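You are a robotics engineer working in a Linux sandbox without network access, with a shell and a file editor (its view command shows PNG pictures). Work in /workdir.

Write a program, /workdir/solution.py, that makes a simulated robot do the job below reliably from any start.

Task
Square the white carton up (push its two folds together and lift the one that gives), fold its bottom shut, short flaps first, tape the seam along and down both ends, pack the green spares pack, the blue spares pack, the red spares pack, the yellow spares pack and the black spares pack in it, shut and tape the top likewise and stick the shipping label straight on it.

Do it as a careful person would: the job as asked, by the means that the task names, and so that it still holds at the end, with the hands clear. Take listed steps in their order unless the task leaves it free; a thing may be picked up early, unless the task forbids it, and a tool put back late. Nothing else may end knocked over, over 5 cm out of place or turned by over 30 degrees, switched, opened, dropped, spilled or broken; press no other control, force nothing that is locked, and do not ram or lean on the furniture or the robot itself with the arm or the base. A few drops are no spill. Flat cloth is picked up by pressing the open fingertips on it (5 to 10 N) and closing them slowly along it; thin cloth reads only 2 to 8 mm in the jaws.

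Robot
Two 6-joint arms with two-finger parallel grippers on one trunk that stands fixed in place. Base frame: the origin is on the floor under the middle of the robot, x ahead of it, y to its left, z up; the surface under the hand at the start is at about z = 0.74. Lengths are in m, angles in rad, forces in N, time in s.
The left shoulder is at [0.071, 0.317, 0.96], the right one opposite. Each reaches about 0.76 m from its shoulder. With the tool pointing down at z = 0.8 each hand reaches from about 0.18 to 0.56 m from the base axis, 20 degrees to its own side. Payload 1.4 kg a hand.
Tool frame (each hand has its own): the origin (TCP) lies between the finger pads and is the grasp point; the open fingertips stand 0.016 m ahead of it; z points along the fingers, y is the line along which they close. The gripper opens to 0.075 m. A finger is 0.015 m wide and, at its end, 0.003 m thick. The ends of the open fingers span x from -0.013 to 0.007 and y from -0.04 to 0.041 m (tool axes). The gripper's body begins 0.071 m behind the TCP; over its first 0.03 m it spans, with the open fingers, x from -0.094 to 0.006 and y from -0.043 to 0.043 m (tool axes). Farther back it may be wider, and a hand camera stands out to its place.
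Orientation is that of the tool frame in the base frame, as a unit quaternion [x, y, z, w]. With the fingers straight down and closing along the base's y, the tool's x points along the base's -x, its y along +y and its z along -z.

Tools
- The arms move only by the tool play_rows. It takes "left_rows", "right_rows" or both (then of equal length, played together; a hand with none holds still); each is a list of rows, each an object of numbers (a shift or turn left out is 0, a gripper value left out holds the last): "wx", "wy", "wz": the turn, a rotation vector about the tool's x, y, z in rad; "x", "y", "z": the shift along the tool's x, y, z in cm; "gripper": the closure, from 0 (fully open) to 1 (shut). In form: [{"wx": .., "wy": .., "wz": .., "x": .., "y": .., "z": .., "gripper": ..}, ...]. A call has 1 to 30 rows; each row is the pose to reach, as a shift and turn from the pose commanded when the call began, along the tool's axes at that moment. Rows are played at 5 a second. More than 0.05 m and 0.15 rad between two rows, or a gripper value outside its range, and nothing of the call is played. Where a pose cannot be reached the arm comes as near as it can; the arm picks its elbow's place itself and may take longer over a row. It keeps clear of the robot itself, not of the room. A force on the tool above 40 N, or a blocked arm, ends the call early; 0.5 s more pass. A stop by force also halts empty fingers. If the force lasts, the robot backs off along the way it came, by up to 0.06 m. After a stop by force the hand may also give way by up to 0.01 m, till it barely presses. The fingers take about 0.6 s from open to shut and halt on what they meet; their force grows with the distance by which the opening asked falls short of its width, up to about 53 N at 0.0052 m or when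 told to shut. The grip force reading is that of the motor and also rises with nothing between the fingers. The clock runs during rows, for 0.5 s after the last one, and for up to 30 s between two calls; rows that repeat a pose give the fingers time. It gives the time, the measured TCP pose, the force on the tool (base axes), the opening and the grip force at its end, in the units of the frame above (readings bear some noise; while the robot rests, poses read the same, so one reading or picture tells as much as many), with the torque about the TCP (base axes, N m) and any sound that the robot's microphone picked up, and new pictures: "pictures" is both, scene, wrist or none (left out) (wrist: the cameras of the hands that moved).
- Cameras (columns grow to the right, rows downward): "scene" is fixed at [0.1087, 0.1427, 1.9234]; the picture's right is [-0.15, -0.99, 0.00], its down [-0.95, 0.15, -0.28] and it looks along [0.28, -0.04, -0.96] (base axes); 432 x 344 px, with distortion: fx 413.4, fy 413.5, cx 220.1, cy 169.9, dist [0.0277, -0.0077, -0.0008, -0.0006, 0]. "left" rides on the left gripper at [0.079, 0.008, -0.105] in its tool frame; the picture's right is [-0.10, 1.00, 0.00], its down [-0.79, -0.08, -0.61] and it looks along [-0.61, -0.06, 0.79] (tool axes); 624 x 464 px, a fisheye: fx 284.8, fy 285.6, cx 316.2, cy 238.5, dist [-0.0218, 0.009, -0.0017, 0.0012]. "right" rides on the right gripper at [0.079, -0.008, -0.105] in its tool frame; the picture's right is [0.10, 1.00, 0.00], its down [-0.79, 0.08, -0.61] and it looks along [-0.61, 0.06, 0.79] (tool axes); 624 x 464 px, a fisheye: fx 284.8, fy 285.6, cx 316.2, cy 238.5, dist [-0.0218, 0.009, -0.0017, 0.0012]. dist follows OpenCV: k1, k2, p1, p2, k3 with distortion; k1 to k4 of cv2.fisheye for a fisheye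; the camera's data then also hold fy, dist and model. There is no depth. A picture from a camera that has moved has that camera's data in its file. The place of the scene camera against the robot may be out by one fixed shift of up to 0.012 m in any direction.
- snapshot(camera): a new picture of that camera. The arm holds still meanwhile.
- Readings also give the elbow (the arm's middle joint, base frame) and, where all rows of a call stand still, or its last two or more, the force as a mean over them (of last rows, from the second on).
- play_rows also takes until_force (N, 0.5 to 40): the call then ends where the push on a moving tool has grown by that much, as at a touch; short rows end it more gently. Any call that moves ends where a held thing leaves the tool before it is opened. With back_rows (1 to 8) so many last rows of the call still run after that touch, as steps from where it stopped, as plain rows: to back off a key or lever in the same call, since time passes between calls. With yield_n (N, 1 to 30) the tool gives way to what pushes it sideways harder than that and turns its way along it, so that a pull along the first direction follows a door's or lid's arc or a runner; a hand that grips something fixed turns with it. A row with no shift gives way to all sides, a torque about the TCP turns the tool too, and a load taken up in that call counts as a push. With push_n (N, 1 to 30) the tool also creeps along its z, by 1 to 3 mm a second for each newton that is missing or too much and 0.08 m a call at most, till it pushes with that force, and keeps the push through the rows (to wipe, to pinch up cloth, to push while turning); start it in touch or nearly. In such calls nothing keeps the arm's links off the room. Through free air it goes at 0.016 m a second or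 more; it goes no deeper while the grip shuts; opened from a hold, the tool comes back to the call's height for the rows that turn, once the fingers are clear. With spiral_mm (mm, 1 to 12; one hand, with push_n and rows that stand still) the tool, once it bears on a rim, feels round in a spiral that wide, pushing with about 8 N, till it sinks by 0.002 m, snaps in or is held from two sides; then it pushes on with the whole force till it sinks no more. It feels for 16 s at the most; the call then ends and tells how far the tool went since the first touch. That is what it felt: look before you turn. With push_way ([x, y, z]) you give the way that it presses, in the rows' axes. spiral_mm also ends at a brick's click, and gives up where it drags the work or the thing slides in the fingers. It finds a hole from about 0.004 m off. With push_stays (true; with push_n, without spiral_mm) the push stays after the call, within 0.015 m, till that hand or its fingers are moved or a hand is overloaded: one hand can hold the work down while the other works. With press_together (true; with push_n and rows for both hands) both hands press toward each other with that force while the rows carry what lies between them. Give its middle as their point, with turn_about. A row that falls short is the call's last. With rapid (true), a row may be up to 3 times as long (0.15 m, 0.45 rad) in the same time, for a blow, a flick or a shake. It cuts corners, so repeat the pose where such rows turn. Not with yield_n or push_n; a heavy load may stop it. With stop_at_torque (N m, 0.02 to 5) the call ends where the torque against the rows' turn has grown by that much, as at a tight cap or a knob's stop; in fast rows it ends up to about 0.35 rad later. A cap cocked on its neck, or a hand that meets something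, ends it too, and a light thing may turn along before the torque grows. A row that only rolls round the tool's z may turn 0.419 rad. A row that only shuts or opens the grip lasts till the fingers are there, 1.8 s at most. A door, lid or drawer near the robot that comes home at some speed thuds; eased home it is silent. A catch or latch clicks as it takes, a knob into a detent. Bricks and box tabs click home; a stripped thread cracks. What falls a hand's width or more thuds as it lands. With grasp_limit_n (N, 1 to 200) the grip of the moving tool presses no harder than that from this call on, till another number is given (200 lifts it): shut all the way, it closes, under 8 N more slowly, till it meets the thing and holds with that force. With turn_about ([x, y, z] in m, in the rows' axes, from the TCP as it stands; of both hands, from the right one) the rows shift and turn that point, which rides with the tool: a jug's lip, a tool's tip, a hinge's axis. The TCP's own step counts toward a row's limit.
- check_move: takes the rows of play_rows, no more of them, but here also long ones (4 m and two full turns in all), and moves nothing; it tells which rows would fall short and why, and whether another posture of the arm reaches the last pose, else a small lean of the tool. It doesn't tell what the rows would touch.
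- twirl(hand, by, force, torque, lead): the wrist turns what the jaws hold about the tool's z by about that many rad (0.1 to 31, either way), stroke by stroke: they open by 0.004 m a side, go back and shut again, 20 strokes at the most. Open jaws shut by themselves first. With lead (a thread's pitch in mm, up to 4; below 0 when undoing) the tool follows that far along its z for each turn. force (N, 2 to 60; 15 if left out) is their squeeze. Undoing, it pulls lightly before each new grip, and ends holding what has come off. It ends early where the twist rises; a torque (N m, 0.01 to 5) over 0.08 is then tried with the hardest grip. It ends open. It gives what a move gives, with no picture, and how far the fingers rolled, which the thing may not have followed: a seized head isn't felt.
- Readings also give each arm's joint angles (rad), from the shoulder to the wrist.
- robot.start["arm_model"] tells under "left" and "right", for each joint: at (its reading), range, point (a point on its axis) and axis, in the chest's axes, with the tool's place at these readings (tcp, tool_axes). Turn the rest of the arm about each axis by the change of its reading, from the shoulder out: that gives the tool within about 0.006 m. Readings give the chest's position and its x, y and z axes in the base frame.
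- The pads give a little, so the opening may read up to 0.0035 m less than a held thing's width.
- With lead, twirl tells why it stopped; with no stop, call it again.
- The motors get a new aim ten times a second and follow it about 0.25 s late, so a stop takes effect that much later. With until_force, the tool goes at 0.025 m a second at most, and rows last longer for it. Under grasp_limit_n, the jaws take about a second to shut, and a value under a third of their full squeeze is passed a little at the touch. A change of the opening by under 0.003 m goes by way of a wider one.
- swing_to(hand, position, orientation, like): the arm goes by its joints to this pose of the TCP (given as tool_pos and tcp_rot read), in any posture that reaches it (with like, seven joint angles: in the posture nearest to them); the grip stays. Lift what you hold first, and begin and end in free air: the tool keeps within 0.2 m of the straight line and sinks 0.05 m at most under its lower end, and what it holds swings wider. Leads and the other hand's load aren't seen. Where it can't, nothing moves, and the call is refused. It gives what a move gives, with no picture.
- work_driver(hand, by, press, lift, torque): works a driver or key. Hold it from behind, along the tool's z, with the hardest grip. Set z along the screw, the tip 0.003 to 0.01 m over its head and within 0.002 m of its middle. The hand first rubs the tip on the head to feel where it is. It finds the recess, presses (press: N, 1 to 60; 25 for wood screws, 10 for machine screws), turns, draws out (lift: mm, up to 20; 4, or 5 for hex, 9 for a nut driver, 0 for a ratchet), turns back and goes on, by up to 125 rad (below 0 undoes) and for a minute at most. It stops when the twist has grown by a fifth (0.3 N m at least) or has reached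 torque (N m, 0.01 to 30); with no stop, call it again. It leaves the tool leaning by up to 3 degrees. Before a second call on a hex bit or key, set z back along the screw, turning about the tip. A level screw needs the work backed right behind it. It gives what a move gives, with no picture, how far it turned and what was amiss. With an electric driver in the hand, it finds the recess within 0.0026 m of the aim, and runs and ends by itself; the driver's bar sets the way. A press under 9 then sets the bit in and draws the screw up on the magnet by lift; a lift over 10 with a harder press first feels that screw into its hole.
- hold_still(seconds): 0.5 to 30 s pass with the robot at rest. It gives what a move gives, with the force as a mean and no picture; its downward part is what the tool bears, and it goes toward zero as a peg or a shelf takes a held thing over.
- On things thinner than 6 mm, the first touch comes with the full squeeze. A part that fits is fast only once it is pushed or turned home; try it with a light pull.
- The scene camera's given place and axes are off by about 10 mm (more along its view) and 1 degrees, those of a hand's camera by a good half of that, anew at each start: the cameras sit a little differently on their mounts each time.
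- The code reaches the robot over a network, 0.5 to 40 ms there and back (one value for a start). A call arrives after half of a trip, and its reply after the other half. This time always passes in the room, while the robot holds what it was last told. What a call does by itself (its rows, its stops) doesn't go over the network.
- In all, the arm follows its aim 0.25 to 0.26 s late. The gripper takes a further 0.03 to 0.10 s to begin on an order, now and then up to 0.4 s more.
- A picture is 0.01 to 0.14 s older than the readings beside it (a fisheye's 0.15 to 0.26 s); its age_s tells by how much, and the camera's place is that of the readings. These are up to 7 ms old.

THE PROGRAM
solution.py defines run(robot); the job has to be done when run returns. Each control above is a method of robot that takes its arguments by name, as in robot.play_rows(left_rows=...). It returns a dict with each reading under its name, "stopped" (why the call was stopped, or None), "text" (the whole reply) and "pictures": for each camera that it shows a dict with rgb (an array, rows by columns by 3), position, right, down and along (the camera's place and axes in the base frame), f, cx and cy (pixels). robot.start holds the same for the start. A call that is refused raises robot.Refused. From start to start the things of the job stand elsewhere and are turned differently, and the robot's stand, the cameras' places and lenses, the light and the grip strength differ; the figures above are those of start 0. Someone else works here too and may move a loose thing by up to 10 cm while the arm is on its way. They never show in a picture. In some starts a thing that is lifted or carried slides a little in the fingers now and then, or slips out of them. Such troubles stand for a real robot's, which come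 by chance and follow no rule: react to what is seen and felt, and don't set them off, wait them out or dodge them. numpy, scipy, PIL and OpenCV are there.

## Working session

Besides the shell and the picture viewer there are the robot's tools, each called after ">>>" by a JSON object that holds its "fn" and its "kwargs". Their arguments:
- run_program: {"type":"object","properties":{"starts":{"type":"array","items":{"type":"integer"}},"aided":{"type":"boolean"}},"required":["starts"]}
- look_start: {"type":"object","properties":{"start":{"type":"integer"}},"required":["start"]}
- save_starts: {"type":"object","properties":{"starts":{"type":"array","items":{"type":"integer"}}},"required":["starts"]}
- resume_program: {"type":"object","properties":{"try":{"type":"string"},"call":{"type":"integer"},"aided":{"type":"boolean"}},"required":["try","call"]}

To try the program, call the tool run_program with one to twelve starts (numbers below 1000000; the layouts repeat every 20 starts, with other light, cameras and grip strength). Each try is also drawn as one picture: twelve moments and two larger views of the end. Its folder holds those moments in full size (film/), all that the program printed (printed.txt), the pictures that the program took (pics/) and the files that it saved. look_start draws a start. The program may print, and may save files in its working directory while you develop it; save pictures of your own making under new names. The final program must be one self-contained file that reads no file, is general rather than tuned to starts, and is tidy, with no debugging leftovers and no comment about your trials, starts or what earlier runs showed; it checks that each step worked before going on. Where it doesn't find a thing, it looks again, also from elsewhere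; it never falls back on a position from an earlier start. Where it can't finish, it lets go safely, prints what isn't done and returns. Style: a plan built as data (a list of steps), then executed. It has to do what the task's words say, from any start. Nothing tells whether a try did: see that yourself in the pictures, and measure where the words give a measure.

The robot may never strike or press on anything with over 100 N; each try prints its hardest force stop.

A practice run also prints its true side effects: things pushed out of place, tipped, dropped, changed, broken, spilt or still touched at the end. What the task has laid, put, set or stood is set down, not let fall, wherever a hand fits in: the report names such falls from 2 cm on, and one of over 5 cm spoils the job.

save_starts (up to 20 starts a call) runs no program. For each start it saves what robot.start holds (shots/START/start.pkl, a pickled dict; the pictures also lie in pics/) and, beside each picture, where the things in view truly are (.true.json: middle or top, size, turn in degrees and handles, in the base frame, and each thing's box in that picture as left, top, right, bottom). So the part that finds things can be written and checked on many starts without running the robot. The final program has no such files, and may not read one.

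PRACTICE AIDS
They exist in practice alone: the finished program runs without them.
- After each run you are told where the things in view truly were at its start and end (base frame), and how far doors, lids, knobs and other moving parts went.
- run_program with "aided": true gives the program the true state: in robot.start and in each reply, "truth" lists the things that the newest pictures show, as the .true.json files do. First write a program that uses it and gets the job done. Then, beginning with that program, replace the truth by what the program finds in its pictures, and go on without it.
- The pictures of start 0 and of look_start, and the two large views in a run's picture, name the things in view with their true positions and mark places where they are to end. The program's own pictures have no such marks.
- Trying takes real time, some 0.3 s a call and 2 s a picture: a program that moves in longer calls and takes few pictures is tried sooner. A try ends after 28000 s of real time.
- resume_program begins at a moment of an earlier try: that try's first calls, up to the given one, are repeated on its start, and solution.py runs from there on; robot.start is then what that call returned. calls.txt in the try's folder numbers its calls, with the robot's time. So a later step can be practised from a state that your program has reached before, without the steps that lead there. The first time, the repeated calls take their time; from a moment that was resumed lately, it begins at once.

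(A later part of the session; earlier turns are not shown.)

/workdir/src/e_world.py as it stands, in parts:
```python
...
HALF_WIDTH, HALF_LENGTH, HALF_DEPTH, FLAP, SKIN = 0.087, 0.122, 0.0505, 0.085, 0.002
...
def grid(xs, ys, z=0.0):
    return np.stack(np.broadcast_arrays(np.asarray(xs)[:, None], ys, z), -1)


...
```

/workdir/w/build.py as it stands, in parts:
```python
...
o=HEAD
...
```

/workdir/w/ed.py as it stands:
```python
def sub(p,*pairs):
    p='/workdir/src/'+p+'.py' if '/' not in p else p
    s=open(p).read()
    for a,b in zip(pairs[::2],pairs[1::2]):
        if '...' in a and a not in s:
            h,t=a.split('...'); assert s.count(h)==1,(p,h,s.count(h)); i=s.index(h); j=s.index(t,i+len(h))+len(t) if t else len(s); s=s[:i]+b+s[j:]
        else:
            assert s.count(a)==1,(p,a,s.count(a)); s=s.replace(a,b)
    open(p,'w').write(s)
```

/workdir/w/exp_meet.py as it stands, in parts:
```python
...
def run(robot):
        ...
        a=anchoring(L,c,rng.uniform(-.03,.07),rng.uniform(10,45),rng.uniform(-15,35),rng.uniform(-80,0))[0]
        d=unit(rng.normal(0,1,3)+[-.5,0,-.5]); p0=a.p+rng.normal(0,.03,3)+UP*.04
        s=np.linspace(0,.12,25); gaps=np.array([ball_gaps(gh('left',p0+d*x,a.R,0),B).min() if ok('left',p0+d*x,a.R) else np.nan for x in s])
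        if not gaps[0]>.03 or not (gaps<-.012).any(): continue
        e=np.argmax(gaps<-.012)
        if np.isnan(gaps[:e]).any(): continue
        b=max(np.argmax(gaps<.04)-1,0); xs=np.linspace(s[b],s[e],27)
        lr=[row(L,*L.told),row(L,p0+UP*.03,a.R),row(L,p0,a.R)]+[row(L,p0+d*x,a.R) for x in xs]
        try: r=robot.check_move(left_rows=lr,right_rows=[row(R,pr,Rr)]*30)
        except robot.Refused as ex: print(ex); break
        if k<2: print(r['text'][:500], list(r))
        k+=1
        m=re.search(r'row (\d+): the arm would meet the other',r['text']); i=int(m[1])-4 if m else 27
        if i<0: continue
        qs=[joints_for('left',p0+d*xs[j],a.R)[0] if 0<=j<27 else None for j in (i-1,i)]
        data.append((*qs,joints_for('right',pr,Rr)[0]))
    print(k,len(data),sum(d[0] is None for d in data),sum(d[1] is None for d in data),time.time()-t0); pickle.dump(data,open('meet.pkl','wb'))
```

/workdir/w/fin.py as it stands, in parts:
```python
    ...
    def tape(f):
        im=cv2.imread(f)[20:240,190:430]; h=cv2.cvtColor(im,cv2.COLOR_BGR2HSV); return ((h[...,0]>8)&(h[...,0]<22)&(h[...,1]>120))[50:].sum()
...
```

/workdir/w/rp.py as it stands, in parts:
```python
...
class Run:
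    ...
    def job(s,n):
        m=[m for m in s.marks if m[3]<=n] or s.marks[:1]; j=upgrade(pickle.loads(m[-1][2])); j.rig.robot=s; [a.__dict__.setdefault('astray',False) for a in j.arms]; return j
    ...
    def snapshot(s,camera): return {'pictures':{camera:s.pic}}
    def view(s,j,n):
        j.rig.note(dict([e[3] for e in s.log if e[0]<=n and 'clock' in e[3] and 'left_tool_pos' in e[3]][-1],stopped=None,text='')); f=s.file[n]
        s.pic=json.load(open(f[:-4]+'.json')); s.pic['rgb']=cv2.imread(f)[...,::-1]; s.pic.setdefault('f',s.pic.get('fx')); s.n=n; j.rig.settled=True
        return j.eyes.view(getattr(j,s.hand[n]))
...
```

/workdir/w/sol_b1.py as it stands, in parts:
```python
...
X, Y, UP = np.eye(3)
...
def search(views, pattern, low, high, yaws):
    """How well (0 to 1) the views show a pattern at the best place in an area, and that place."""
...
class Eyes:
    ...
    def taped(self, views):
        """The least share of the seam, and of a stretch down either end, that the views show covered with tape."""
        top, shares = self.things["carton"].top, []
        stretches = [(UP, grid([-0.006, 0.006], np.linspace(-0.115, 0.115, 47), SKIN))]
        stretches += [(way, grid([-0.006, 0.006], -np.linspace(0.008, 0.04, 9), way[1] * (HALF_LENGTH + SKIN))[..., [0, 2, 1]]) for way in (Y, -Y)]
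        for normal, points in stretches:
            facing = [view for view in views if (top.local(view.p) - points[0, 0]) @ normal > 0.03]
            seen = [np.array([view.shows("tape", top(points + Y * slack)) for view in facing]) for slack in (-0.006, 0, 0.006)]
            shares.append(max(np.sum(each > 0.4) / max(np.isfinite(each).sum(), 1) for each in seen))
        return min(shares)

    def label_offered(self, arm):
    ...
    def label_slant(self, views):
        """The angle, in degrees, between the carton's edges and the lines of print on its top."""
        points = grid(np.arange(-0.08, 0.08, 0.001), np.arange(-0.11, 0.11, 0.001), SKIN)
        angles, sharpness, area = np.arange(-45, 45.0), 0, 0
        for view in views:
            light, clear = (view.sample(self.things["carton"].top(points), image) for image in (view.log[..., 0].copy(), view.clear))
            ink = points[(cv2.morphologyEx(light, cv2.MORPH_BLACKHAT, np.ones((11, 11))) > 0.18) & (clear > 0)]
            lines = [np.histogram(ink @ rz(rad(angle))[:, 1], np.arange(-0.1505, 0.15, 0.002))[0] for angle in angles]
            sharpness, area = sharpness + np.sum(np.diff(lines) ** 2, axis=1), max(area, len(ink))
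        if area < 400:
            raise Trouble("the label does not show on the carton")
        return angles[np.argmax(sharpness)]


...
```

View /workdir/w/a.png

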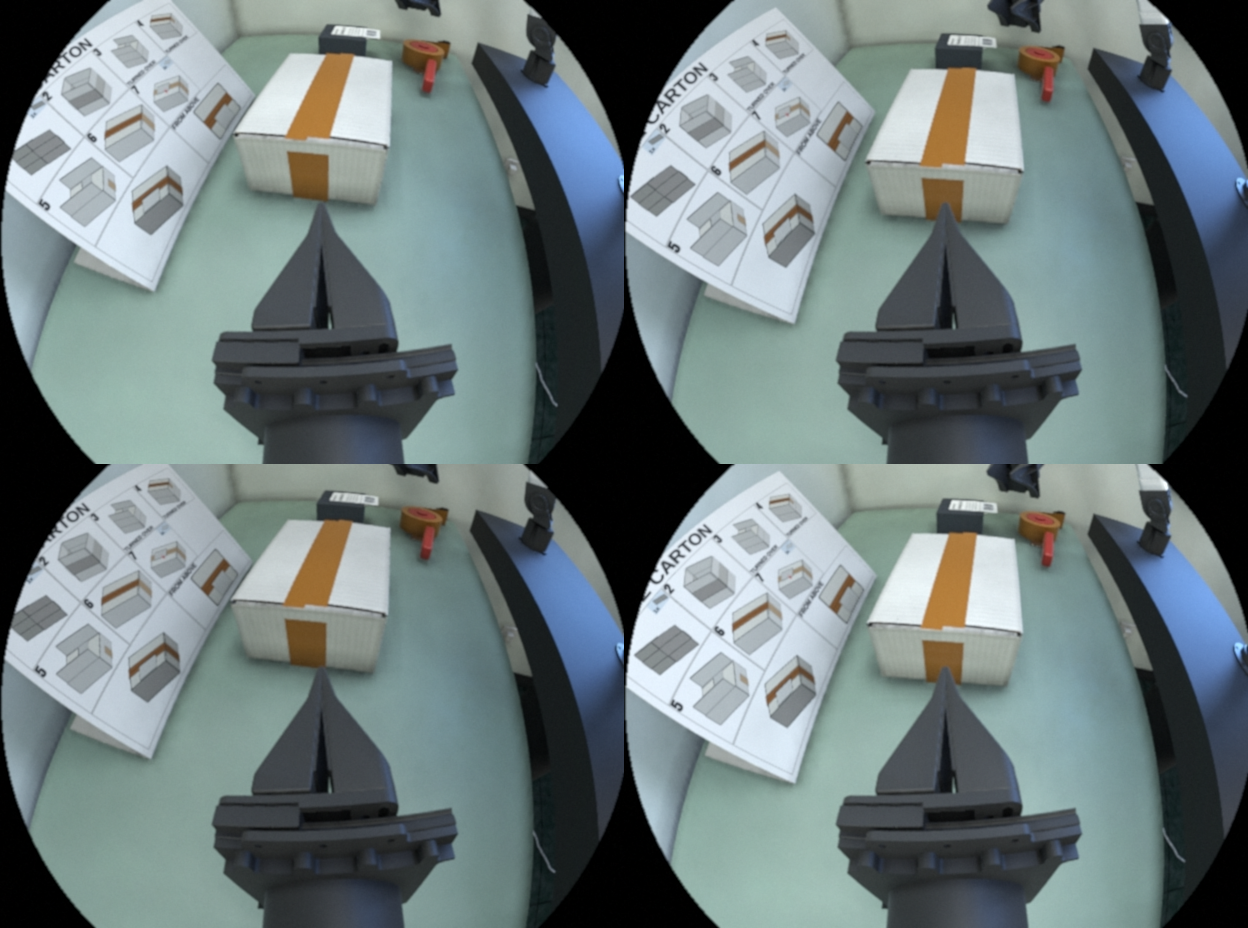

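```bash
cd /workdir/w; sed -n 452,480p ../runs/116_start138/calls.txt | tr '\n' ';'; cat gun.py; cat ../src/dev2.py | cut -c1-250; cat sol_dev.py
```

```text
452 857.3 s play_rows;453 858.8 s play_rows;454 859.8 s hold_still;455 859.8 s snapshot;456 861.8 s play_rows;457 863.8 s play_rows;458 870.3 s play_rows;459 873.5 s play_rows;460 874.5 s hold_still;461 874.5 s snapshot;462 877.4 s play_rows;463 881.1 s play_rows;464 887.7 s play_rows;465 889.6 s play_rows;466 893.4 s play_rows;467 895.0 s play_rows;468 901.5 s play_rows;469 903.5 s play_rows;470 904.8 s play_rows;471 909.0 s play_rows;472 912.0 s play_rows;473 918.8 s play_rows;474 919.7 s play_rows;475 921.7 s play_rows;476 922.9 s play_rows;477 924.3 s play_rows;478 928.7 s play_rows;479 931.1 s play_rows;480 932.1 s hold_still;from rp import *
R=Run(sys.argv[1]); last=None
for e in R.log:
    if int(sys.argv[2])<=e[0]<=int(sys.argv[3]) and 'right_tool_pos' in e[3]:
        T=R.truth(e[0]); t=T['red tape gun']; k=(t['centre'],T['inside']['top'])
        if k!=last: print(e[0],e[3]['clock'],e[3]['right_tool_pos'],e[3]['right_gripper_width'],t['centre'],t['yaw'],t.get('tilt'),t.get('foot_top_z'),t.get('handles'),T['inside']['top'],e[3].get('heard'))
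        last=k
"""development runner: runs steps of PLAN with logging, checkpoints for resume"""
from n_run import *
from dev import Spy,sys,time,pickle,glob,os,traceback
import copy as cp, g_eyes, b_rig, io
def key(r): return np.r_[r['clock']*.0002,r['left_tool_pos'],r['right_tool_pos'],r['left_gripper_width'],r['right_gripper_width']]
def freeze(job):
    r,l,v=job.rig.robot,job.rig.last,job.__dict__.pop('first_views',None); job.rig.robot=job.rig.last=None
    b=pickle.dumps(job); job.rig.robot,job.rig.last,job.first_views=r,l,v; return b
def diff(f,p,yaw,per=360): return '(%+.0f %+.0f %+.1f)'%(*(1000*(f.p[:2]-np.array(p)[:2])),wrap(np.degrees(f.yaw)-yaw,per))
LOG=io.StringIO()
def log(*a): print(*a,file=LOG)
def where(): return next((f'{f.name}:{f.lineno}' for f in traceback.extract_stack()[::-1] if os.path.basename(f.filename)[:2] in('k_','l_','m_','j_') and f.name not in('move','go')),'')
def instrument(S):
    if hasattr(Rig,'_play'): return
    Rig._play,Eyes._misfit,search0,fit0=Rig.play,Eyes.misfit,g_eyes.search,g_eyes.fit
    def play(g,paths,**k):
        try: g._play(paths,**k)
        finally:
            r=g.last; log(f'#{g.robot.n} t={r["clock"]:.0f} {where()}',*[f'{a.hand[0].upper()} e{((a.where(a.goal.point)-a.goal.spot)*1000).round().astype(int)} F{np.round(r[a.hand+"_contact_force"]).astype(int)} w{a.width*1000:.1f} m{a.margin(a.goal
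    def misfit(e,v,c,*a): m=e._misfit(v,c,*a); log(f'   #{e.rig.robot.n} misfit {m:.3f}',c.stance,c.slant,c.frame.p[:2],'%.1f'%np.degrees(c.frame.yaw)); return m
    def search(*a): r=search0(*a); log('   search %.2f'%r[0],a[1][0][0]); return r
    def fit(v,t,re,*a): r=fit0(v,t,re,*a); LOG.write(f'   fit {r} {len(v)}'+'\n'*(re is CLOSE or len(v)>5)); return r
    taped0=Eyes.taped
    def taped(*a): r=taped0(*a); log('   taped %.2f'%r); return r
    Eyes.taped=taped; ro0=Eyes.roller_offset
    def ro(*a): r=ro0(*a); log('   roller',r and round(r*1000,1)); return r
    Eyes.roller_offset=ro
    Rig.play,Eyes.misfit,g_eyes.search,g_eyes.fit=play,misfit,search,fit
def state(S,job):
    T=S.T; o=''
    for n,t in job.things.items():
        if n in PACKS and n in T: o+=n[:3]+diff(t.frame,T[n]['centre'],T[n]['yaw'],180)
        if n=='gun' and 'handles' in T.get('red tape gun',{}): o+=' gun'+diff(t.frame,T['red tape gun']['handles'][0],T['red tape gun']['yaw'])
        if n=='feeder' and 'shipping label' in T: o+=' lab'+diff(t.frame,T['shipping label']['centre'],T['shipping label']['yaw']+90)
        if n=='carton' and t.stance in('on flaps','upright') and 'inside' in T: o+=' box'+diff(t.frame,T['inside']['top'],T['inside']['yaw']+90,180)
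    return o+' '+' '.join(''.join(w[0] for w in n.split())+f"={t['now']:.0f}" for n,t in sorted(T.items()) if 'now' in t and t['n']>=S.n-3)
def upgrade(job):
    job.__dict__.setdefault('label_hold',None); job.__dict__.setdefault('blocked',[]); job.stowed=job.stowed if isinstance(job.stowed,dict) else dict(zip(PACKS,job.stowed)); t=job.things.get('table')
    if t and abs(t.centre[1]+.1)<1e-6: job.things['table']=make_table(); job.things['table'].frame=t.frame.then([*HALF_TABLE,0])
    [a.__dict__.setdefault('refused',[]) for a in job.arms]
    job.__dict__.setdefault('tape_runs',[]); job.fallen=set(job.fallen); g=job.things.get('gun')
    job.__dict__.setdefault('gun_doubted',False)
    if g: g.__dict__.setdefault('lie','side'); g.__dict__.setdefault('height',.056); job.__dict__.setdefault('gun_place',g.frame)
    return job
def runner(until=99,extra=None,attempts=1,skip=(),before=None):
    def run(robot):
        S=Spy(robot); S.say=log; instrument(S); marks=[]; first=0
        if robot.start.get('clock',0)>0:
            best=(9,None)
            for f in sorted(glob.glob('/workdir/runs/*/job.pkl'))[-40:]:
                for k,*a in pickle.load(open(f,'rb')):
                    d=np.abs(k-key(robot.start)).max()
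                    if d<=best[0]: best=(d,a)
            if best[0]>.003: print('NO MATCH',best[0])
            first,b,S.n,T=best[1]; job=upgrade(pickle.loads(b)); S.T={**T,**S.T}; job.rig.robot=S; [a.__dict__.setdefault('astray',False) for a in job.arms]; job.rig.note(robot.start)
            if 'carton' in job.things and job.carton.stance=='flat': job.carton.slant=2
            job.eyes.__dict__.setdefault('doubted',None); job.__dict__.setdefault('fallen',{}); job.__dict__.setdefault('stowed',[])
            first=[s[0] for s in PLAN].index(first)+1
        else: job=Job(S); job.rig.last=robot.start
        try:
            if before: before(S,job)
            for i,(what,action,*args) in list(enumerate(PLAN))[first:until]:
                if i in skip: continue
                for k in range(attempts):
                    job.retrying=k>0
                    try: action(job,*args); break
                    except Trouble as e:
                        if k==attempts-1: raise
                        print('TROUBLE',S.n,i,e); log('TROUBLE',e); any(attempt(job,recover) for _ in range(4))
                marks.append((key(job.rig.last),what,freeze(job),S.n,dict(S.T)))
                log(f'== {i} {what}',state(S,job)); print(S.n,end=' ')
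            if extra: extra(S,job)
        except Exception: print('\n',[f'{f.name}:{f.lineno}' for f in traceback.extract_tb(sys.exc_info()[2])][1:],repr(sys.exc_info()[1])[:200])
        finally:
            pickle.dump(marks,open('job.pkl','wb')); pickle.dump(S.log,open('log.pkl','wb')); open('trace.txt','w').write(LOG.getvalue()); print('t',job.rig.last['clock'],'real',round(time.time()-S.t0))
    return run
import sys; sys.path.insert(0,'/workdir/src')
from dev2 import *
run=runner(attempts=6)
```

```bash
cd /workdir/runs; for d in 115_* 105_*; do echo -n "$d "; grep -E "^#.* (roll|run_gun|tape_seam):" $d/trace.txt | awk '{print}' | python -c "
import sys,re
L=sys.stdin.readlines(); o=[]
for i in range(len(L)-5):
    if 'roll' in L[i] and 'roll' in L[i+1]:
        for l in L[i+2:i+8]:
            if 'roll' in l: o.append(l.split()[0]+' '+re.search(r'R e(\[.*?\]) F(\[.*?\])',l)[0]); break
print(*o)"; done; cd ../w; python gun.py 115_start119 0 0; grep -n "ROLLER\|^ROLL\|GUN_" ../src/e_world.py | cut -c1-200; grep -n "TAPING_" ../src/h_poses.py | head -3
```

```text
115_start115 #255 R e[-2 -1  2] F[-1 -5 -4] #527 R e[-2  2  0] F[-4 -8 -3]
115_start119 #238 R e[-2 -4  2] F[-3 -8 -3] #447 R e[-2 -1  3] F[ -4 -10  -2]
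115_start120 #257 R e[-1  0  1] F[-3 -5 -3] #499 R e[0 2 1] F[ 0  0 -2]
115_start121 #265 R e[-3 -1  2] F[-4 -8 -2] #496 R e[-1  1  3] F[-5 -9 -2]
115_start124 #269 R e[-4 -1  2] F[-4 -8 -2] #484 R e[-2 -3  3] F[-5 -9 -1]
115_start125 #257 R e[-3 -4  1] F[-3 -8 -3] #550 R e[-2  0  3] F[-4 -7 -2]
115_start126 #266 R e[-4 -2  3] F[-3 -7 -4] #511 R e[-1  2  3] F[-3 -5 -2]
115_start127 #272 R e[-3  1  0] F[-4 -7 -3] #494 R e[-1  3  2] F[-6 -9 -2]
115_start128 #255 R e[0 0 0] F[-3 -7 -5]
115_start130 #311 R e[-3  1  1] F[-3 -8 -3] #527 R e[-1  3  2] F[-4 -9 -2]
105_start100 #253 R e[-1  2  1] F[-3 -7 -2] #532 R e[-1 -1  3] F[-5 -8 -2]
105_start101 #264 R e[-4 -1  4] F[-4 -9 -3] #490 R e[-4  2  1] F[-3 -6 -2]
105_start102 
105_start103 #246 R e[-2 -2  2] F[-4 -8 -3] #519 R e[-2  1  3] F[-3 -7 -2]
105_start104 #272 R e[-2  0  3] F[-3 -8 -3] #489 R e[-3  3  3] F[-3 -9 -2]
105_start105 #253 R e[-3  1  0] F[-2 -8 -3] #465 R e[-2  0  5] F[-4 -8 -1]
105_start106 #270 R e[-2 -2  2] F[-2 -8 -2] #496 R e[-3  0  3] F[-4 -9 -1]
105_start107 #285 R e[-2  1  4] F[-3 -8 -3] #517 R e[-2  2  2] F[-4 -8 -1]
105_start88 #253 R e[-1  3  0] F[-3 -7 -3] #542 R e[-3 -1  4] F[-3 -8 -2]
105_start95 #245 R e[-1  1  5] F[-3 -8 -4]
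11:ROLL, ROLLER, TAPE_WIDTH = np.array([0.13, 0.027, 0.029]), np.array([0.232, -0.03, 0.029]), 0.048
12:GUN_LIES = {"side": Frame([0, 0, 0]), "other side": Frame([0, 0, 2 * ROLL[2]], rx(np.pi)),
96:    frame = GUN_LIES[lie]
97:    roll, roller, tail, neck = frame([ROLL, ROLLER, [-0.035, 0, ROLL[2]], [0.025, 0, ROLL[2]]])
100:            for size, middle in (((0.106, 0.06, 0.056), ROLL), ((0.06, 0.106, 0.056), ROLL), ((0.07, 0.036, 0.056), ROLLER + [-0.021, 0.004, 0]))]
109:        tape = np.r_[tape, drum(ROLLER, 0.013, (-0.024, 0.024), 8)]
145:    return [make_gun(lie) for lie in GUN_LIES if name == "gun"]
151:    edge, upright, lying = -Y * np.sign(angle) * ROLL[2], GUN_LIES[on], GUN_LIES[lie].inverse()
3:TAPING_HOLD, TAPING_TILTS, TAPING_AIMS = 0.045, {"on flaps": 10, "upright": 0}, {"on flaps": 0.003, "upright": -0.004}
158:    turned = (aside - np.clip(aside, -0.01, 0.01)) / (ROLLER[0] - TAPING_HOLD)
159:    return Frame([TAPING_HOLD, 0, ROLL[2]], ry(rad(TAPING_TILTS[stance]) + turned) @ rz(np.pi) @ DOWN)
```

```bash
cd /workdir; cat > solution.py <<'E'
import numpy as np
def run(robot):
    r=robot.start
    print({k:r[k] for k in r if k.startswith('right_') and 'joint' not in k})
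    for cam in ('scene','left','right'):
        r=robot.snapshot(camera=cam)
        for t in r.get('truth',[]):
            if 'gun' in str(t.get('name',t)) or cam=='scene' and ('left wall' in str(t) or 'right wall' in str(t)): print(cam,{k:v for k,v in t.items() if k!='box'})
E
```

```text
(no output)
```

>>> {"fn": "resume_program", "kwargs": {"try": "116_start138", "call": 468, "aided": true}}

```text
start 138: the program ran to its end; ended at 902 s after 3 calls; force stops 0; side effects: ship carton back top is still touched; ship gun is still touched; picture: runs/117_start138/film.png
truly, at the start (base frame, m): white carton middle [0.35, 0.09, 0.742], turned -90.0 degrees; spares pack middle [0.594, 0.286, 0.76], turned 3.0 degrees; white carton inside top [0.305, 0.09, 0.828], turned -90.0 degrees; spares pack middle [0.391, 0.357, 0.756], turned 162.0 degrees; spares pack middle [0.32, 0.471, 0.753], turned -152.0 degrees; spares pack middle [0.238, 0.257, 0.755], turned -50.0 degrees; spares pack middle [0.516, 0.392, 0.752], turned -65.0 degrees; shipping label middle [0.455, -0.455, 0.815], turned -90.0 degrees; white carton back bottom flap middle [0.256, -0.08, 0.752], turned to 0.0 degrees (shut 90.0, open 0.0); white carton back wall middle [0.35, -0.08, 0.752], turned to 178.0 degrees (shut 90.0, open 0.0); white carton front bottom flap middle [0.256, 0.09, 0.742], turned to 0.0 degrees (shut 90.0, open 0.0); white carton left bottom flap middle [0.26, 0.125, 0.749], turned to 0.0 degrees (shut 90.0, open 0.0); white carton back top flap middle [0.444, -0.08, 0.752], turned to 0.0 degrees (shut 90.0, open 0.0); white carton left wall middle [0.35, 0.125, 0.749], turned to 2.0 degrees (shut 90.0, open 0.0); white carton front top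 flap middle [0.444, 0.09, 0.742], turned to 0.0 degrees (shut 90.0, open 0.0); white carton left top flap middle [0.44, 0.125, 0.749], turned to 0.0 degrees (shut 90.0, open 0.0)
truly, at the end (base frame, m): white carton middle [0.555, -0.089, 0.792], turned -91.0 degrees; shipping label middle [0.455, -0.455, 0.815], turned -90.0 degrees; white carton back top flap middle [0.425, -0.092, 0.843], turned to 90.3 degrees (shut 90.0, open 0.0); white carton back wall middle [0.382, -0.091, 0.792], turned to 92.2 degrees (shut 90.0, open 0.0); red tape gun middle [0.466, 0.127, 0.908], turned -89.0 degrees; white carton left top flap middle [0.472, -0.011, 0.839], turned to 90.0 degrees (shut 90.0, open 0.0); white carton right top flap middle [0.465, -0.169, 0.839], turned to 90.0 degrees (shut 90.0, open 0.0); white carton front top flap middle [0.512, -0.088, 0.843], turned to 90.2 degrees (shut 90.0, open 0.0); white carton left wall middle [0.471, 0.032, 0.792], turned to 87.8 degrees (shut 90.0, open 0.0); carton leaflet middle [0.734, -0.005, 0.873], turned -90.0 degrees; label feeder middle [0.481, -0.455, 0.777], turned -90.0 degrees
truly, parts that move: white carton back bottom flap turns from 90 (shut) to 0 (open) degrees: 0 at the start, -1.1 to 90.3 on the way, 90 at the end; white carton back wall turns from 90 (shut) to 0 (open) degrees: 178 at the start, 45.2 to 178 on the way, 92.2 at the end; white carton front bottom flap turns from 90 (shut) to 0 (open) degrees: 0 at the start, -1.5 to 90.3 on the way, 90 at the end; white carton left bottom flap turns from 90 (shut) to 0 (open) degrees: 0 at the start, -0.9 to 133.3 on the way, 89.7 at the end; white carton back top flap turns from 90 (shut) to 0 (open) degrees: 0 at the start, -0.5 to 90.3 on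 the way, 90.3 at the end; white carton left wall turns from 90 (shut) to 0 (open) degrees: 2 at the start, 2 to 134.8 on the way, 87.8 at the end; white carton front top flap turns from 90 (shut) to 0 (open) degrees: 0 at the start, -4.2 to 90.3 on the way, 90.2 at the end; white carton left top flap turns from 90 (shut) to 0 (open) degrees: 0 at the start, -0.1 to 115 on the way, 90 at the end
{'right_tool_pos': [0.4672, 0.1859, 0.9428], 'right_tcp_rot': [-0.288, 0.64, -0.311, 0.641], 'right_contact_force': [-1.6, 3.7, -2.5], 'right_torque': [1.22, 0.02, 0.12], 'right_gripper_width': 0.0219, 'right_finger_force': 50.3, 'right_elbow': [0.1721, -0.057, 1.0529]}
scene {'name': 'red tape gun', 'centre': [0.466, 0.127, 0.909], 'size': [0.307, 0.125, 0.058], 'yaw': -89.0, 'tilt': 92, 'foot_top_z': [0.765, 1.052], 'handles': [[0.466, 0.212, 0.952]]}
scene {'name': 'white carton left wall', 'centre': [0.471, 0.032, 0.792], 'moves': 'turns', 'axis': [0.0, 0.0, -1.0], 'pivot': [0.386, 0.029, 0.792], 'now': 87.8, 'shut_open': [90.0, 0.0]}
left {'name': 'red tape gun', 'centre': [0.466, 0.127, 0.909], 'size': [0.307, 0.125, 0.058], 'yaw': -89.0, 'tilt': 92, 'foot_top_z': [0.765, 1.052], 'handles': [[0.466, 0.212, 0.952]]}
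right {'name': 'red tape gun', 'centre': [0.466, 0.127, 0.908], 'size': [0.307, 0.125, 0.058], 'yaw': -89.0, 'tilt': 92, 'foot_top_z': [0.765, 1.052], 'handles': [[0.466, 0.212, 0.952]]}
```

```bash
cd /workdir/w; cp sol_b1.py ../solution.py; python - <<'E'
import cv2,glob,numpy as np
fs=sorted(glob.glob('/workdir/runs/117_start138/pics/*.png'))[-3:]+sorted(glob.glob('/workdir/runs/117_start138/film/*.png'))[-1:]
print(fs)
ims=[cv2.resize(cv2.imread(f),(624,464)) for f in fs]
cv2.imwrite('a.png',np.vstack([np.hstack(ims[:2]),np.hstack(ims[2:])]))
E
python - <<'E'
import sys; sys.path.insert(0,'/workdir/w')
from rp import *
for n,calls in (('115_start115',(255,527)),('115_start119',(238,447)),('115_start120',(257,499)),('115_start121',(265,496)),('115_start124',(269,484)),('115_start125',(257,550)),('115_start126',(266,511)),('115_start127',(272,494)),('115_start130',(311,527))):
    R=Run(n)
    for c in calls:
        e=[e for e in R.log if e[0]==c][0]; T={t['name']:t for t in e[3].get('truth',[])}
        g=T.get('red tape gun',{}); w=T.get('white carton left wall',{}).get('centre')
        print(n,c,len(e[2].get('right_rows',[])),e[3]['right_tool_pos'],g.get('centre'),g.get('handles'),g.get('yaw'),w, np.round(np.subtract(g['centre'],w),3) if g and w else '')
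E
```

```text
['/workdir/runs/117_start138/pics/522_scene.png', '/workdir/runs/117_start138/pics/523_left.png', '/workdir/runs/117_start138/pics/524_right.png', '/workdir/runs/117_start138/film/11_902s.png']
115_start115 255 7 [0.4507, 0.236, 1.0122] [0.445, 0.183, 0.99] [[0.441, 0.268, 1.031]] -87.0 [0.447, 0.08, 0.876] [-0.002  0.103  0.114]
115_start115 527 7 [0.489, 0.172, 0.9269] [0.48, 0.117, 0.907] [[0.483, 0.202, 0.948]] -92.0 [0.475, 0.013, 0.792] [0.005 0.104 0.115]
115_start119 238 7 [0.434, 0.2207, 1.0201] [0.449, 0.168, 0.984] [[0.451, 0.254, 1.025]] -92.0 None 
115_start119 447 7 [0.4848, 0.1887, 0.939] [0.496, 0.133, 0.905] [[0.5, 0.218, 0.946]] -93.0 [0.491, 0.029, 0.792] [0.005 0.104 0.113]
115_start120 257 7 [0.4433, 0.1925, 1.0237] [0.469, 0.141, 0.986] [[0.467, 0.227, 1.028]] -89.0 [0.474, 0.042, 0.876] [-0.005  0.099  0.11 ]
115_start120 499 7 [0.4952, 0.1772, 0.9377] [0.511, 0.123, 0.904] [[0.518, 0.208, 0.946]] -95.0 [0.496, 0.019, 0.792] [0.015 0.104 0.112]
115_start121 265 7 [0.4734, 0.2058, 1.0108] [0.466, 0.153, 0.985] [[0.468, 0.239, 1.026]] -91.0 [0.469, 0.049, 0.876] [-0.003  0.104  0.109]
115_start121 496 7 [0.4905, 0.177, 0.9278] [0.48, 0.124, 0.905] [[0.488, 0.21, 0.946]] -95.0 [0.474, 0.016, 0.792] [0.006 0.108 0.113]
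115_start124 269 7 [0.4746, 0.1799, 1.0117] [0.475, 0.13, 0.987] [[0.483, 0.215, 1.028]] -95.0 None 
115_start124 484 7 [0.4916, 0.1705, 0.9287] [0.494, 0.119, 0.906] [[0.503, 0.205, 0.945]] -96.0 None 
115_start125 257 7 [0.4394, 0.2312, 1.0116] [0.45, 0.183, 0.986] [[0.44, 0.268, 1.027]] -84.0 [0.464, 0.082, 0.876] [-0.014  0.101  0.11 ]
115_start125 550 7 [0.5007, 0.179, 0.9288] [0.506, 0.127, 0.905] [[0.512, 0.212, 0.947]] -94.0 [0.497, 0.018, 0.792] [0.009 0.109 0.113]
115_start126 266 7 [0.4714, 0.1987, 1.0226] [0.483, 0.149, 0.991] [[0.487, 0.235, 1.031]] -93.0 [0.482, 0.042, 0.876] [0.001 0.107 0.115]
115_start126 511 7 [0.4934, 0.1819, 0.9397] [0.504, 0.127, 0.908] [[0.512, 0.212, 0.95]] -95.0 [0.492, 0.022, 0.792] [0.012 0.105 0.116]
115_start127 272 7 [0.4791, 0.179, 1.0027] [0.472, 0.126, 0.986] [[0.477, 0.211, 1.028]] -94.0 None 
115_start127 494 7 [0.4988, 0.1704, 0.9235] [0.492, 0.117, 0.906] [[0.499, 0.202, 0.948]] -95.0 [0.474, 0.016, 0.792] [0.018 0.101 0.114]
115_start130 311 7 [0.4293, 0.2357, 1.0143] [0.437, 0.182, 0.983] [[0.427, 0.266, 1.026]] -83.0 [0.455, 0.085, 0.876] [-0.018  0.097  0.107]
115_start130 527 7 [0.4705, 0.2098, 0.9295] [0.471, 0.154, 0.902] [[0.474, 0.239, 0.944]] -92.0 [0.471, 0.047, 0.792] [0.    0.107 0.11 ]
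```

View /workdir/w/a.png

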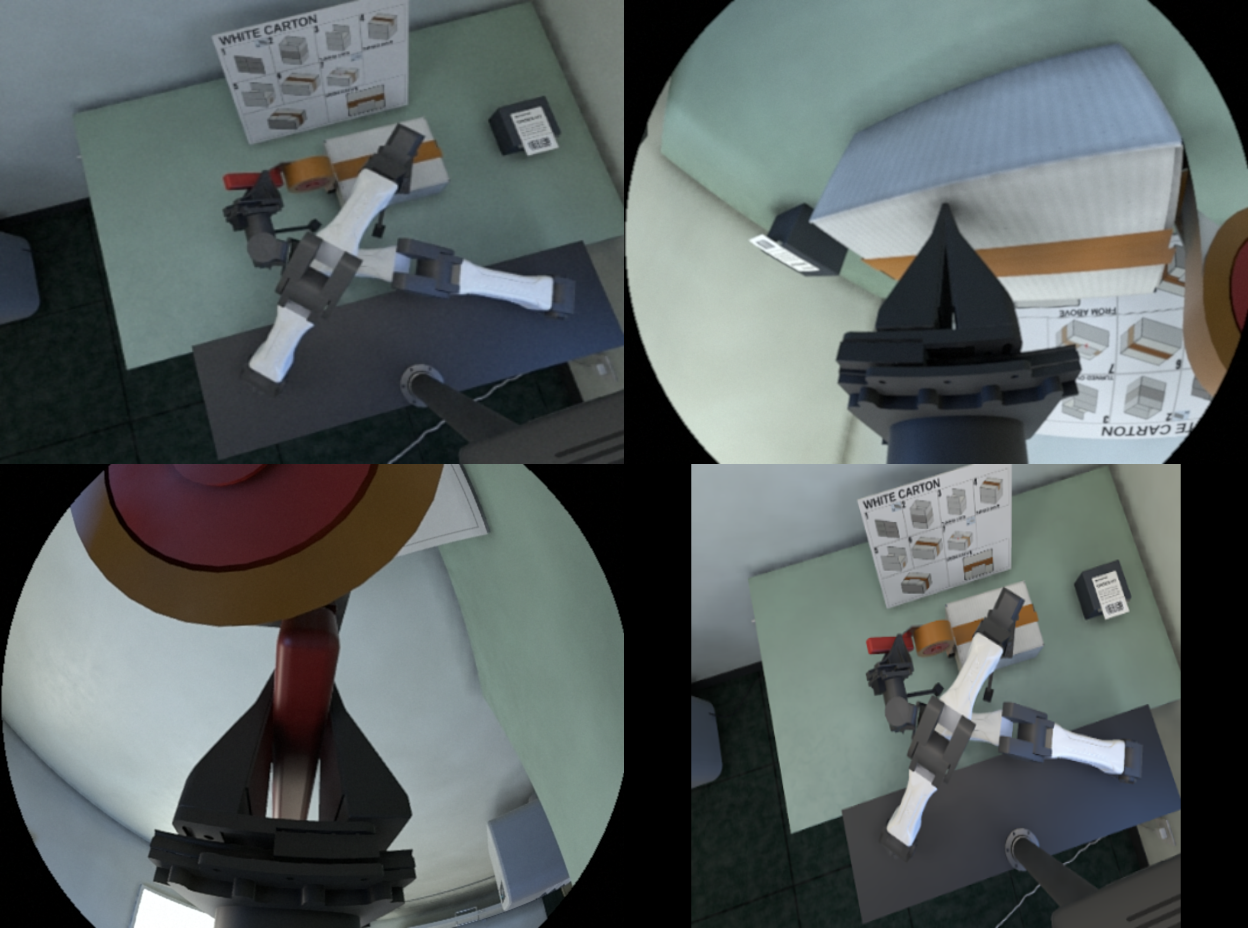

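```bash
cd /workdir/w; cat > t1.py <<'E'
import sys; sys.path.insert(0,'/workdir/w')
from rp import *
def roller(g):
    c,h=np.array(g['centre']),np.array(g['handles'][0]); return c,np.degrees(np.arctan2(h[2]-c[2],np.hypot(*(h-c)[:2]))).round(1)
for n,calls in (('115_start115',(255,527)),('115_start119',(447,)),('115_start120',(257,499)),('115_start121',(265,496)),('115_start125',(257,550)),('115_start126',(266,511)),('115_start127',(494,)),('115_start130',(311,527))):
    R=Run(n)
    for c in calls:
        e=[e for e in R.log if e[0]==c-1][0]; T={t['name']:t for t in e[3].get('truth',[])}
        g=T.get('red tape gun',{}); w=T.get('white carton left wall',{}).get('centre')
        print(n,c-1,len(e[2].get('right_rows',[])),np.round(np.subtract(g['centre'],w),3),roller(g)[1],g['foot_top_z'][0]-w[2],e[3]['right_contact_force'],e[3]['right_torque'])
print(roller({'centre': [0.466, 0.127, 0.909],'handles': [[0.466, 0.212, 0.952]]}), .765-.792)
E
python t1.py
```

```text
115_start115 254 30 [-0.004  0.099  0.129] 25.1 -0.013000000000000012 [-0.7, 6.4, -0.5] [1.14, 0.11, -0.11]
115_start115 526 30 [0.002 0.099 0.129] 25.5 -0.01200000000000001 [-3.2, 2.7, -0.4] [1.13, 0.06, -0.04]
115_start119 446 30 [0.004 0.1   0.127] 25.5 -0.013000000000000012 [-2.2, 5.5, -1.5] [1.15, 0.02, 0.01]
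115_start120 256 30 [-0.007  0.097  0.124] 26.0 -0.017000000000000015 [-0.3, 8.8, -2.1] [1.22, 0.0, 0.05]
115_start120 498 30 [0.012 0.1   0.127] 25.7 -0.014000000000000012 [-0.8, 5.9, -1.4] [1.14, -0.05, 0.04]
115_start121 264 30 [-0.003  0.1    0.123] 24.9 -0.017000000000000015 [-0.7, 6.9, -0.7] [1.1, 0.04, -0.05]
115_start121 495 30 [0.003 0.102 0.124] 24.3 -0.015000000000000013 [-4.3, 0.1, -1.7] [1.09, 0.04, -0.06]
115_start125 256 30 [-0.016  0.098  0.126] 25.6 -0.015000000000000013 [-1.6, 6.2, -1.9] [1.09, 0.15, -0.15]
115_start125 549 30 [0.006 0.103 0.128] 24.3 -0.010000000000000009 [-1.7, 5.8, -1.9] [1.01, 0.0, 0.01]
115_start126 265 30 [0.001 0.102 0.128] 24.1 -0.009000000000000008 [0.1, 5.8, -0.8] [0.92, -0.06, 0.09]
115_start126 510 30 [0.01  0.101 0.129] 24.9 -0.01100000000000001 [-4.9, -0.6, -2.0] [1.09, -0.01, 0.03]
115_start127 493 30 [0.016 0.098 0.127] 25.4 -0.015000000000000013 [-0.4, 6.7, -0.8] [1.15, 0.03, 0.06]
115_start130 310 30 [-0.017  0.094  0.122] 27.7 -0.02100000000000002 [-1.7, 6.8, -1.7] [1.22, 0.17, -0.07]
115_start130 526 30 [-0.002  0.101  0.124] 24.7 -0.016000000000000014 [-1.3, 4.2, -1.8] [1.06, 0.02, 0.04]
(array([0.466, 0.127, 0.909]), np.float64(26.8)) -0.027000000000000024
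```

```bash
cd /workdir/w; cat > t1.py <<'E'
import sys; sys.path.insert(0,'/workdir/w')
from rp import *
for d in sorted(glob.glob('/workdir/runs/115_*'))+sorted(glob.glob('/workdir/runs/10[245]_*')):
    n=os.path.basename(d); R=Run(n)
    L=[l for l in open(d+'/trace.txt') if l[0]=='#']
    ez=lambda l:re.search(r'R e\[(.*?)\]',l)[1].split()
    for i in range(len(L)-9):
        if 'roll:' in L[i] and 'roll:' in L[i+1]:
            k=next((k for k in range(i+3,i+9) if 'roll:' in L[k]),None)
            if not k: continue
            on=[l for l in L[i+2:k] if ' R e' in l][-1]
            c=int(L[k].split()[0][1:]); e=[e for e in R.log if e[0]==c-1][0]; T={t['name']:t for t in e[3].get('truth',[])}
            g=T.get('red tape gun')
            if g and len(e[2].get('right_rows',[]))==30:
                z=g['foot_top_z'][0]; z-=.876 if z>.82 else .792
                print(n[4:],c,'stick y',ez(L[i])[1],'up z',ez(L[i+1])[2],'on z',ez(on)[2],'true',round(z*1000),end=' | ')
    print()
E
python t1.py
```

```text
start115 255 stick y 4 up z 2 on z -1 true -13 | start115 527 stick y 2 up z 2 on z -2 true -12 | 
start119 238 stick y 4 up z 3 on z 2 true -16 | start119 447 stick y 1 up z 3 on z 1 true -13 | 
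start120 257 stick y 5 up z 1 on z 1 true -17 | start120 499 stick y 4 up z -1 on z -1 true -14 | 
start121 265 stick y 4 up z 2 on z 2 true -17 | start121 496 stick y 2 up z 1 on z 1 true -15 | 
start124 269 stick y 6 up z -1 on z 1 true -13 | start124 484 stick y 1 up z -3 on z -1 true -12 | 
start125 257 stick y 3 up z -3 on z 3 true -15 | start125 550 stick y -2 up z -2 on z 2 true -10 | 
start126 266 stick y 0 up z -2 on z -1 true -9 | start126 511 stick y 3 up z -1 on z -2 true -11 | 
start127 272 stick y 6 up z 1 on z 1 true -15 | start127 494 stick y 4 up z 0 on z 0 true -15 | 

start130 311 stick y 12 up z 4 on z 4 true -21 | start130 527 stick y 1 up z 3 on z 2 true -16 | 
start80 251 stick y 6 up z 1 on z 0 true -16 | start80 489 stick y 2 up z 1 on z -1 true -14 | 
start81 261 stick y 2 up z 2 on z 5 true -22 | start81 500 stick y 0 up z 0 on z 4 true -21 | 
start82 274 stick y 6 up z 1 on z 1 true -16 | start82 525 stick y 0 up z 1 on z -1 true -13 | 
start83 242 stick y 4 up z -2 on z 2 true -17 | start83 454 stick y 0 up z -3 on z 0 true -13 | 
start90 309 stick y 1 up z 5 on z 4 true -19 | start90 530 stick y 2 up z 4 on z 2 true -16 | 
start95 223 stick y 5 up z 4 on z 0 true -16 | start95 282 stick y 5 up z 6 on z 0 true -17 | start95 341 stick y 4 up z 3 on z -1 true -12 | start95 565 stick y 1 up z 4 on z -2 true -12 | 
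start96 303 stick y 6 up z -2 on z 0 true -14 | start96 532 stick y 9 up z -1 on z -1 true -16 | 
start98 235 stick y 2 up z 1 on z 6 true -21 | start98 482 stick y -2 up z 0 on z 4 true -17 | start98 541 stick y -4 up z 5 on z 6 true -23 | 
start99 230 stick y 12 up z 2 on z 3 true -22 | start99 429 stick y 2 up z 1 on z 1 true -15 | 
start85 253 stick y 3 up z -1 on z 4 true -18 | start85 467 stick y -1 up z 0 on z 2 true -15 | 
start87 278 stick y 7 up z 2 on z 0 true -14 | start87 499 stick y 1 up z 7 on z 1 true -22 | 

start89 246 stick y 3 up z -1 on z 3 true -16 | start89 494 stick y 1 up z 0 on z 2 true -16 | 
start91 280 stick y 6 up z 1 on z 0 true -16 | start91 500 stick y 2 up z 0 on z 0 true -15 | 
start92 304 stick y 7 up z 2 on z 0 true -13 | start92 575 stick y 5 up z 2 on z -1 true -13 | 
start93 265 stick y 5 up z 0 on z 0 true -14 | start93 513 stick y 0 up z 1 on z 0 true -16 | 
start95 233 stick y 7 up z 2 on z -1 true -14 | start95 482 stick y 1 up z 3 on z -2 true -13 | 
start97 266 stick y 4 up z 4 on z 2 true -18 | start97 490 stick y -1 up z 6 on z 0 true -15 | 
start98 236 stick y 1 up z 1 on z 5 true -21 | start98 484 stick y -3 up z 0 on z 4 true -15 | 
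start100 253 stick y 8 up z -1 on z 1 true -19 | start100 532 stick y 2 up z -1 on z 0 true -12 | 
start101 264 stick y 4 up z 1 on z 3 true -17 | start101 490 stick y 0 up z -1 on z 1 true -16 | 

start103 246 stick y 2 up z -3 on z 2 true -15 | start103 519 stick y -1 up z -4 on z 0 true -12 | 
start104 272 stick y 4 up z 1 on z 1 true -15 | start104 489 stick y 2 up z 2 on z 0 true -17 | 
start105 253 stick y 7 up z -4 on z 0 true -16 | start105 465 stick y 1 up z -3 on z -1 true -10 | 
start106 270 stick y 4 up z -2 on z 0 true -11 | start106 496 stick y 2 up z -3 on z -2 true -9 | 
start107 285 stick y 4 up z 1 on z 0 true -14 | start107 517 stick y 0 up z 2 on z 0 true -12 | 
start88 253 stick y 10 up z -1 on z 0 true -17 | start88 542 stick y 2 up z -2 on z -1 true -9 | 
start95 245 stick y 7 up z 0 on z -2 true -10 | 
```

```bash
cd /workdir/w; cat > e1.py <<'E'
from ed import *
sub('g_eyes','''        """The least share of the seam, and of a stretch down either end, that the views show covered with tape."""
        top, shares = self.things["carton"].top, []
        stretches = [(UP, grid([-0.006, 0.006], np.linspace(-0.115, 0.115, 47), SKIN))]
        stretches += [(way, grid([-0.006, 0.006], -np.linspace(0.008, 0.04, 9), way[1] * (HALF_LENGTH + SKIN))[..., [0, 2, 1]]) for way in (Y, -Y)]
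        for normal, points in stretches:
''','''        """The least share of the seam, and of a stretch over the edge and down either end, that the views show covered with tape."""
        top, shares = self.things["carton"].top, []
        seam, beyond = (grid([-0.006, 0.006], np.arange(*span, 0.002), SKIN) for span in ((-0.115, 0.115), (HALF_LENGTH - 0.01, HALF_LENGTH + 0.044)))
        end = beyond - np.maximum(beyond[..., 1:2] - HALF_LENGTH - SKIN, 0) * (Y + UP)
        for normal, points in ((UP, seam), (Y, end), (-Y, end * [1, -1, 1])):
''','''        return min(shares)
''','''        self.shares = shares
        return min(shares)
''',''') > 0.18) & (clear > 0)]''',''') > 0.12) & (clear > 0)]''','if area < 400:','if area < 320:')
E
python e1.py; grep -n "SKIN" ../src/e_world.py ../src/h_poses.py | head -2; cat > tp2.py <<'E'
from rp import *
for d in sorted(sum((glob.glob(f'/workdir/runs/{a}_*') for a in sys.argv[1:]),[])):
    n=os.path.basename(d); R=Run(n); o=n[4:]
    for m in R.marks:
        if m[1].startswith('tape the'):
            j=R.job(m[3]); sn=[k for k in R.file if k<=m[3]][-2:]
            V=[R.view(j,k) for k in sn]; j.eyes.taped(V); o+=f' | {sn[0]} '+' '.join('%.2f'%s for s in j.eyes.shares)
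    print(o)
E
python tp2.py 115 102 104 105
```

```text
../src/e_world.py:3:HALF_WIDTH, HALF_LENGTH, HALF_DEPTH, FLAP, SKIN = 0.087, 0.122, 0.0505, 0.085, 0.002
../src/e_world.py:158:SECTION = [(a * (HALF_WIDTH + notch), b * (HALF_LENGTH - notch)) for a, b, notch in product((1, -1), (1, -1), (SKIN, -SKIN))]
start80 | 263 1.00 1.00 0.96 | 501 1.00 0.96 0.98
start81 | 273 1.00 1.00 0.96 | 512 1.00 0.98 1.00
start82 | 285 1.00 0.96 0.93 | 547 1.00 0.96 0.96
start83 | 254 1.00 0.98 0.98 | 466 1.00 1.00 1.00
start90 | 321 1.00 0.98 0.94 | 541 1.00 0.96 1.00
start95 | 353 1.00 0.98 0.98 | 582 1.00 0.98 1.00
start96 | 314 1.00 0.96 0.96 | 543 1.00 0.98 1.00
start98 | 247 1.00 1.00 0.93 | 553 1.00 0.98 0.96
start99 | 242 1.00 1.00 0.96 | 440 1.00 0.98 1.00
start85 | 265 1.00 0.96 0.96 | 479 1.00 0.98 0.98
start87 | 290 1.00 0.98 0.96 | 511 1.00 0.96 1.00
start88
start89 | 258 1.00 0.98 0.96 | 505 1.00 0.96 1.00
start91 | 292 1.00 1.00 0.96 | 512 1.00 0.98 1.00
start92 | 316 1.00 1.00 0.96 | 587 1.00 0.98 1.00
start93 | 277 1.00 0.96 0.96 | 525 1.00 0.98 1.00
start95 | 245 1.00 0.98 0.93
start97 | 278 1.00 0.96 0.94 | 502 1.00 0.96 0.96
start98 | 248 1.00 1.00 0.93 | 496 1.00 0.98 0.98
start100 | 265 1.00 1.00 0.96 | 544 1.00 0.98 1.00
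start101 | 276 1.00 1.00 0.96 | 502 1.00 0.96 1.00
start102
start103 | 258 1.00 0.98 0.98 | 531 1.00 0.98 1.00
start104 | 284 1.00 1.00 0.96 | 500 1.00 0.98 1.00
start105 | 265 1.00 1.00 0.98 | 477 1.00 1.00 1.00
start106 | 282 1.00 1.00 0.96 | 508 1.00 0.98 0.94
start107 | 297 1.00 1.00 0.96 | 529 1.00 0.98 1.00
start88 | 276 1.00 1.00 1.00 | 553 1.00 1.00 1.00
start95
start115 | 267 1.00 0.98 0.93 | 544 1.00 0.98 1.00
start119 | 250 1.00 0.96 0.96 | 459 1.00 0.98 1.00
start120 | 269 1.00 1.00 0.98 | 511 1.00 0.98 0.96
start121 | 277 1.00 0.96 0.96 | 508 1.00 0.98 1.00
start124 | 281 1.00 1.00 0.94 | 495 1.00 0.96 1.00
start125 | 268 1.00 0.96 0.96 | 561 1.00 0.98 0.98
start126 | 278 1.00 1.00 0.96 | 523 1.00 0.96 0.94
start127 | 284 1.00 1.00 0.96 | 506 1.00 0.98 1.00
start128
start130 | 323 1.00 0.96 0.98 | 539 1.00 0.96 1.00
```

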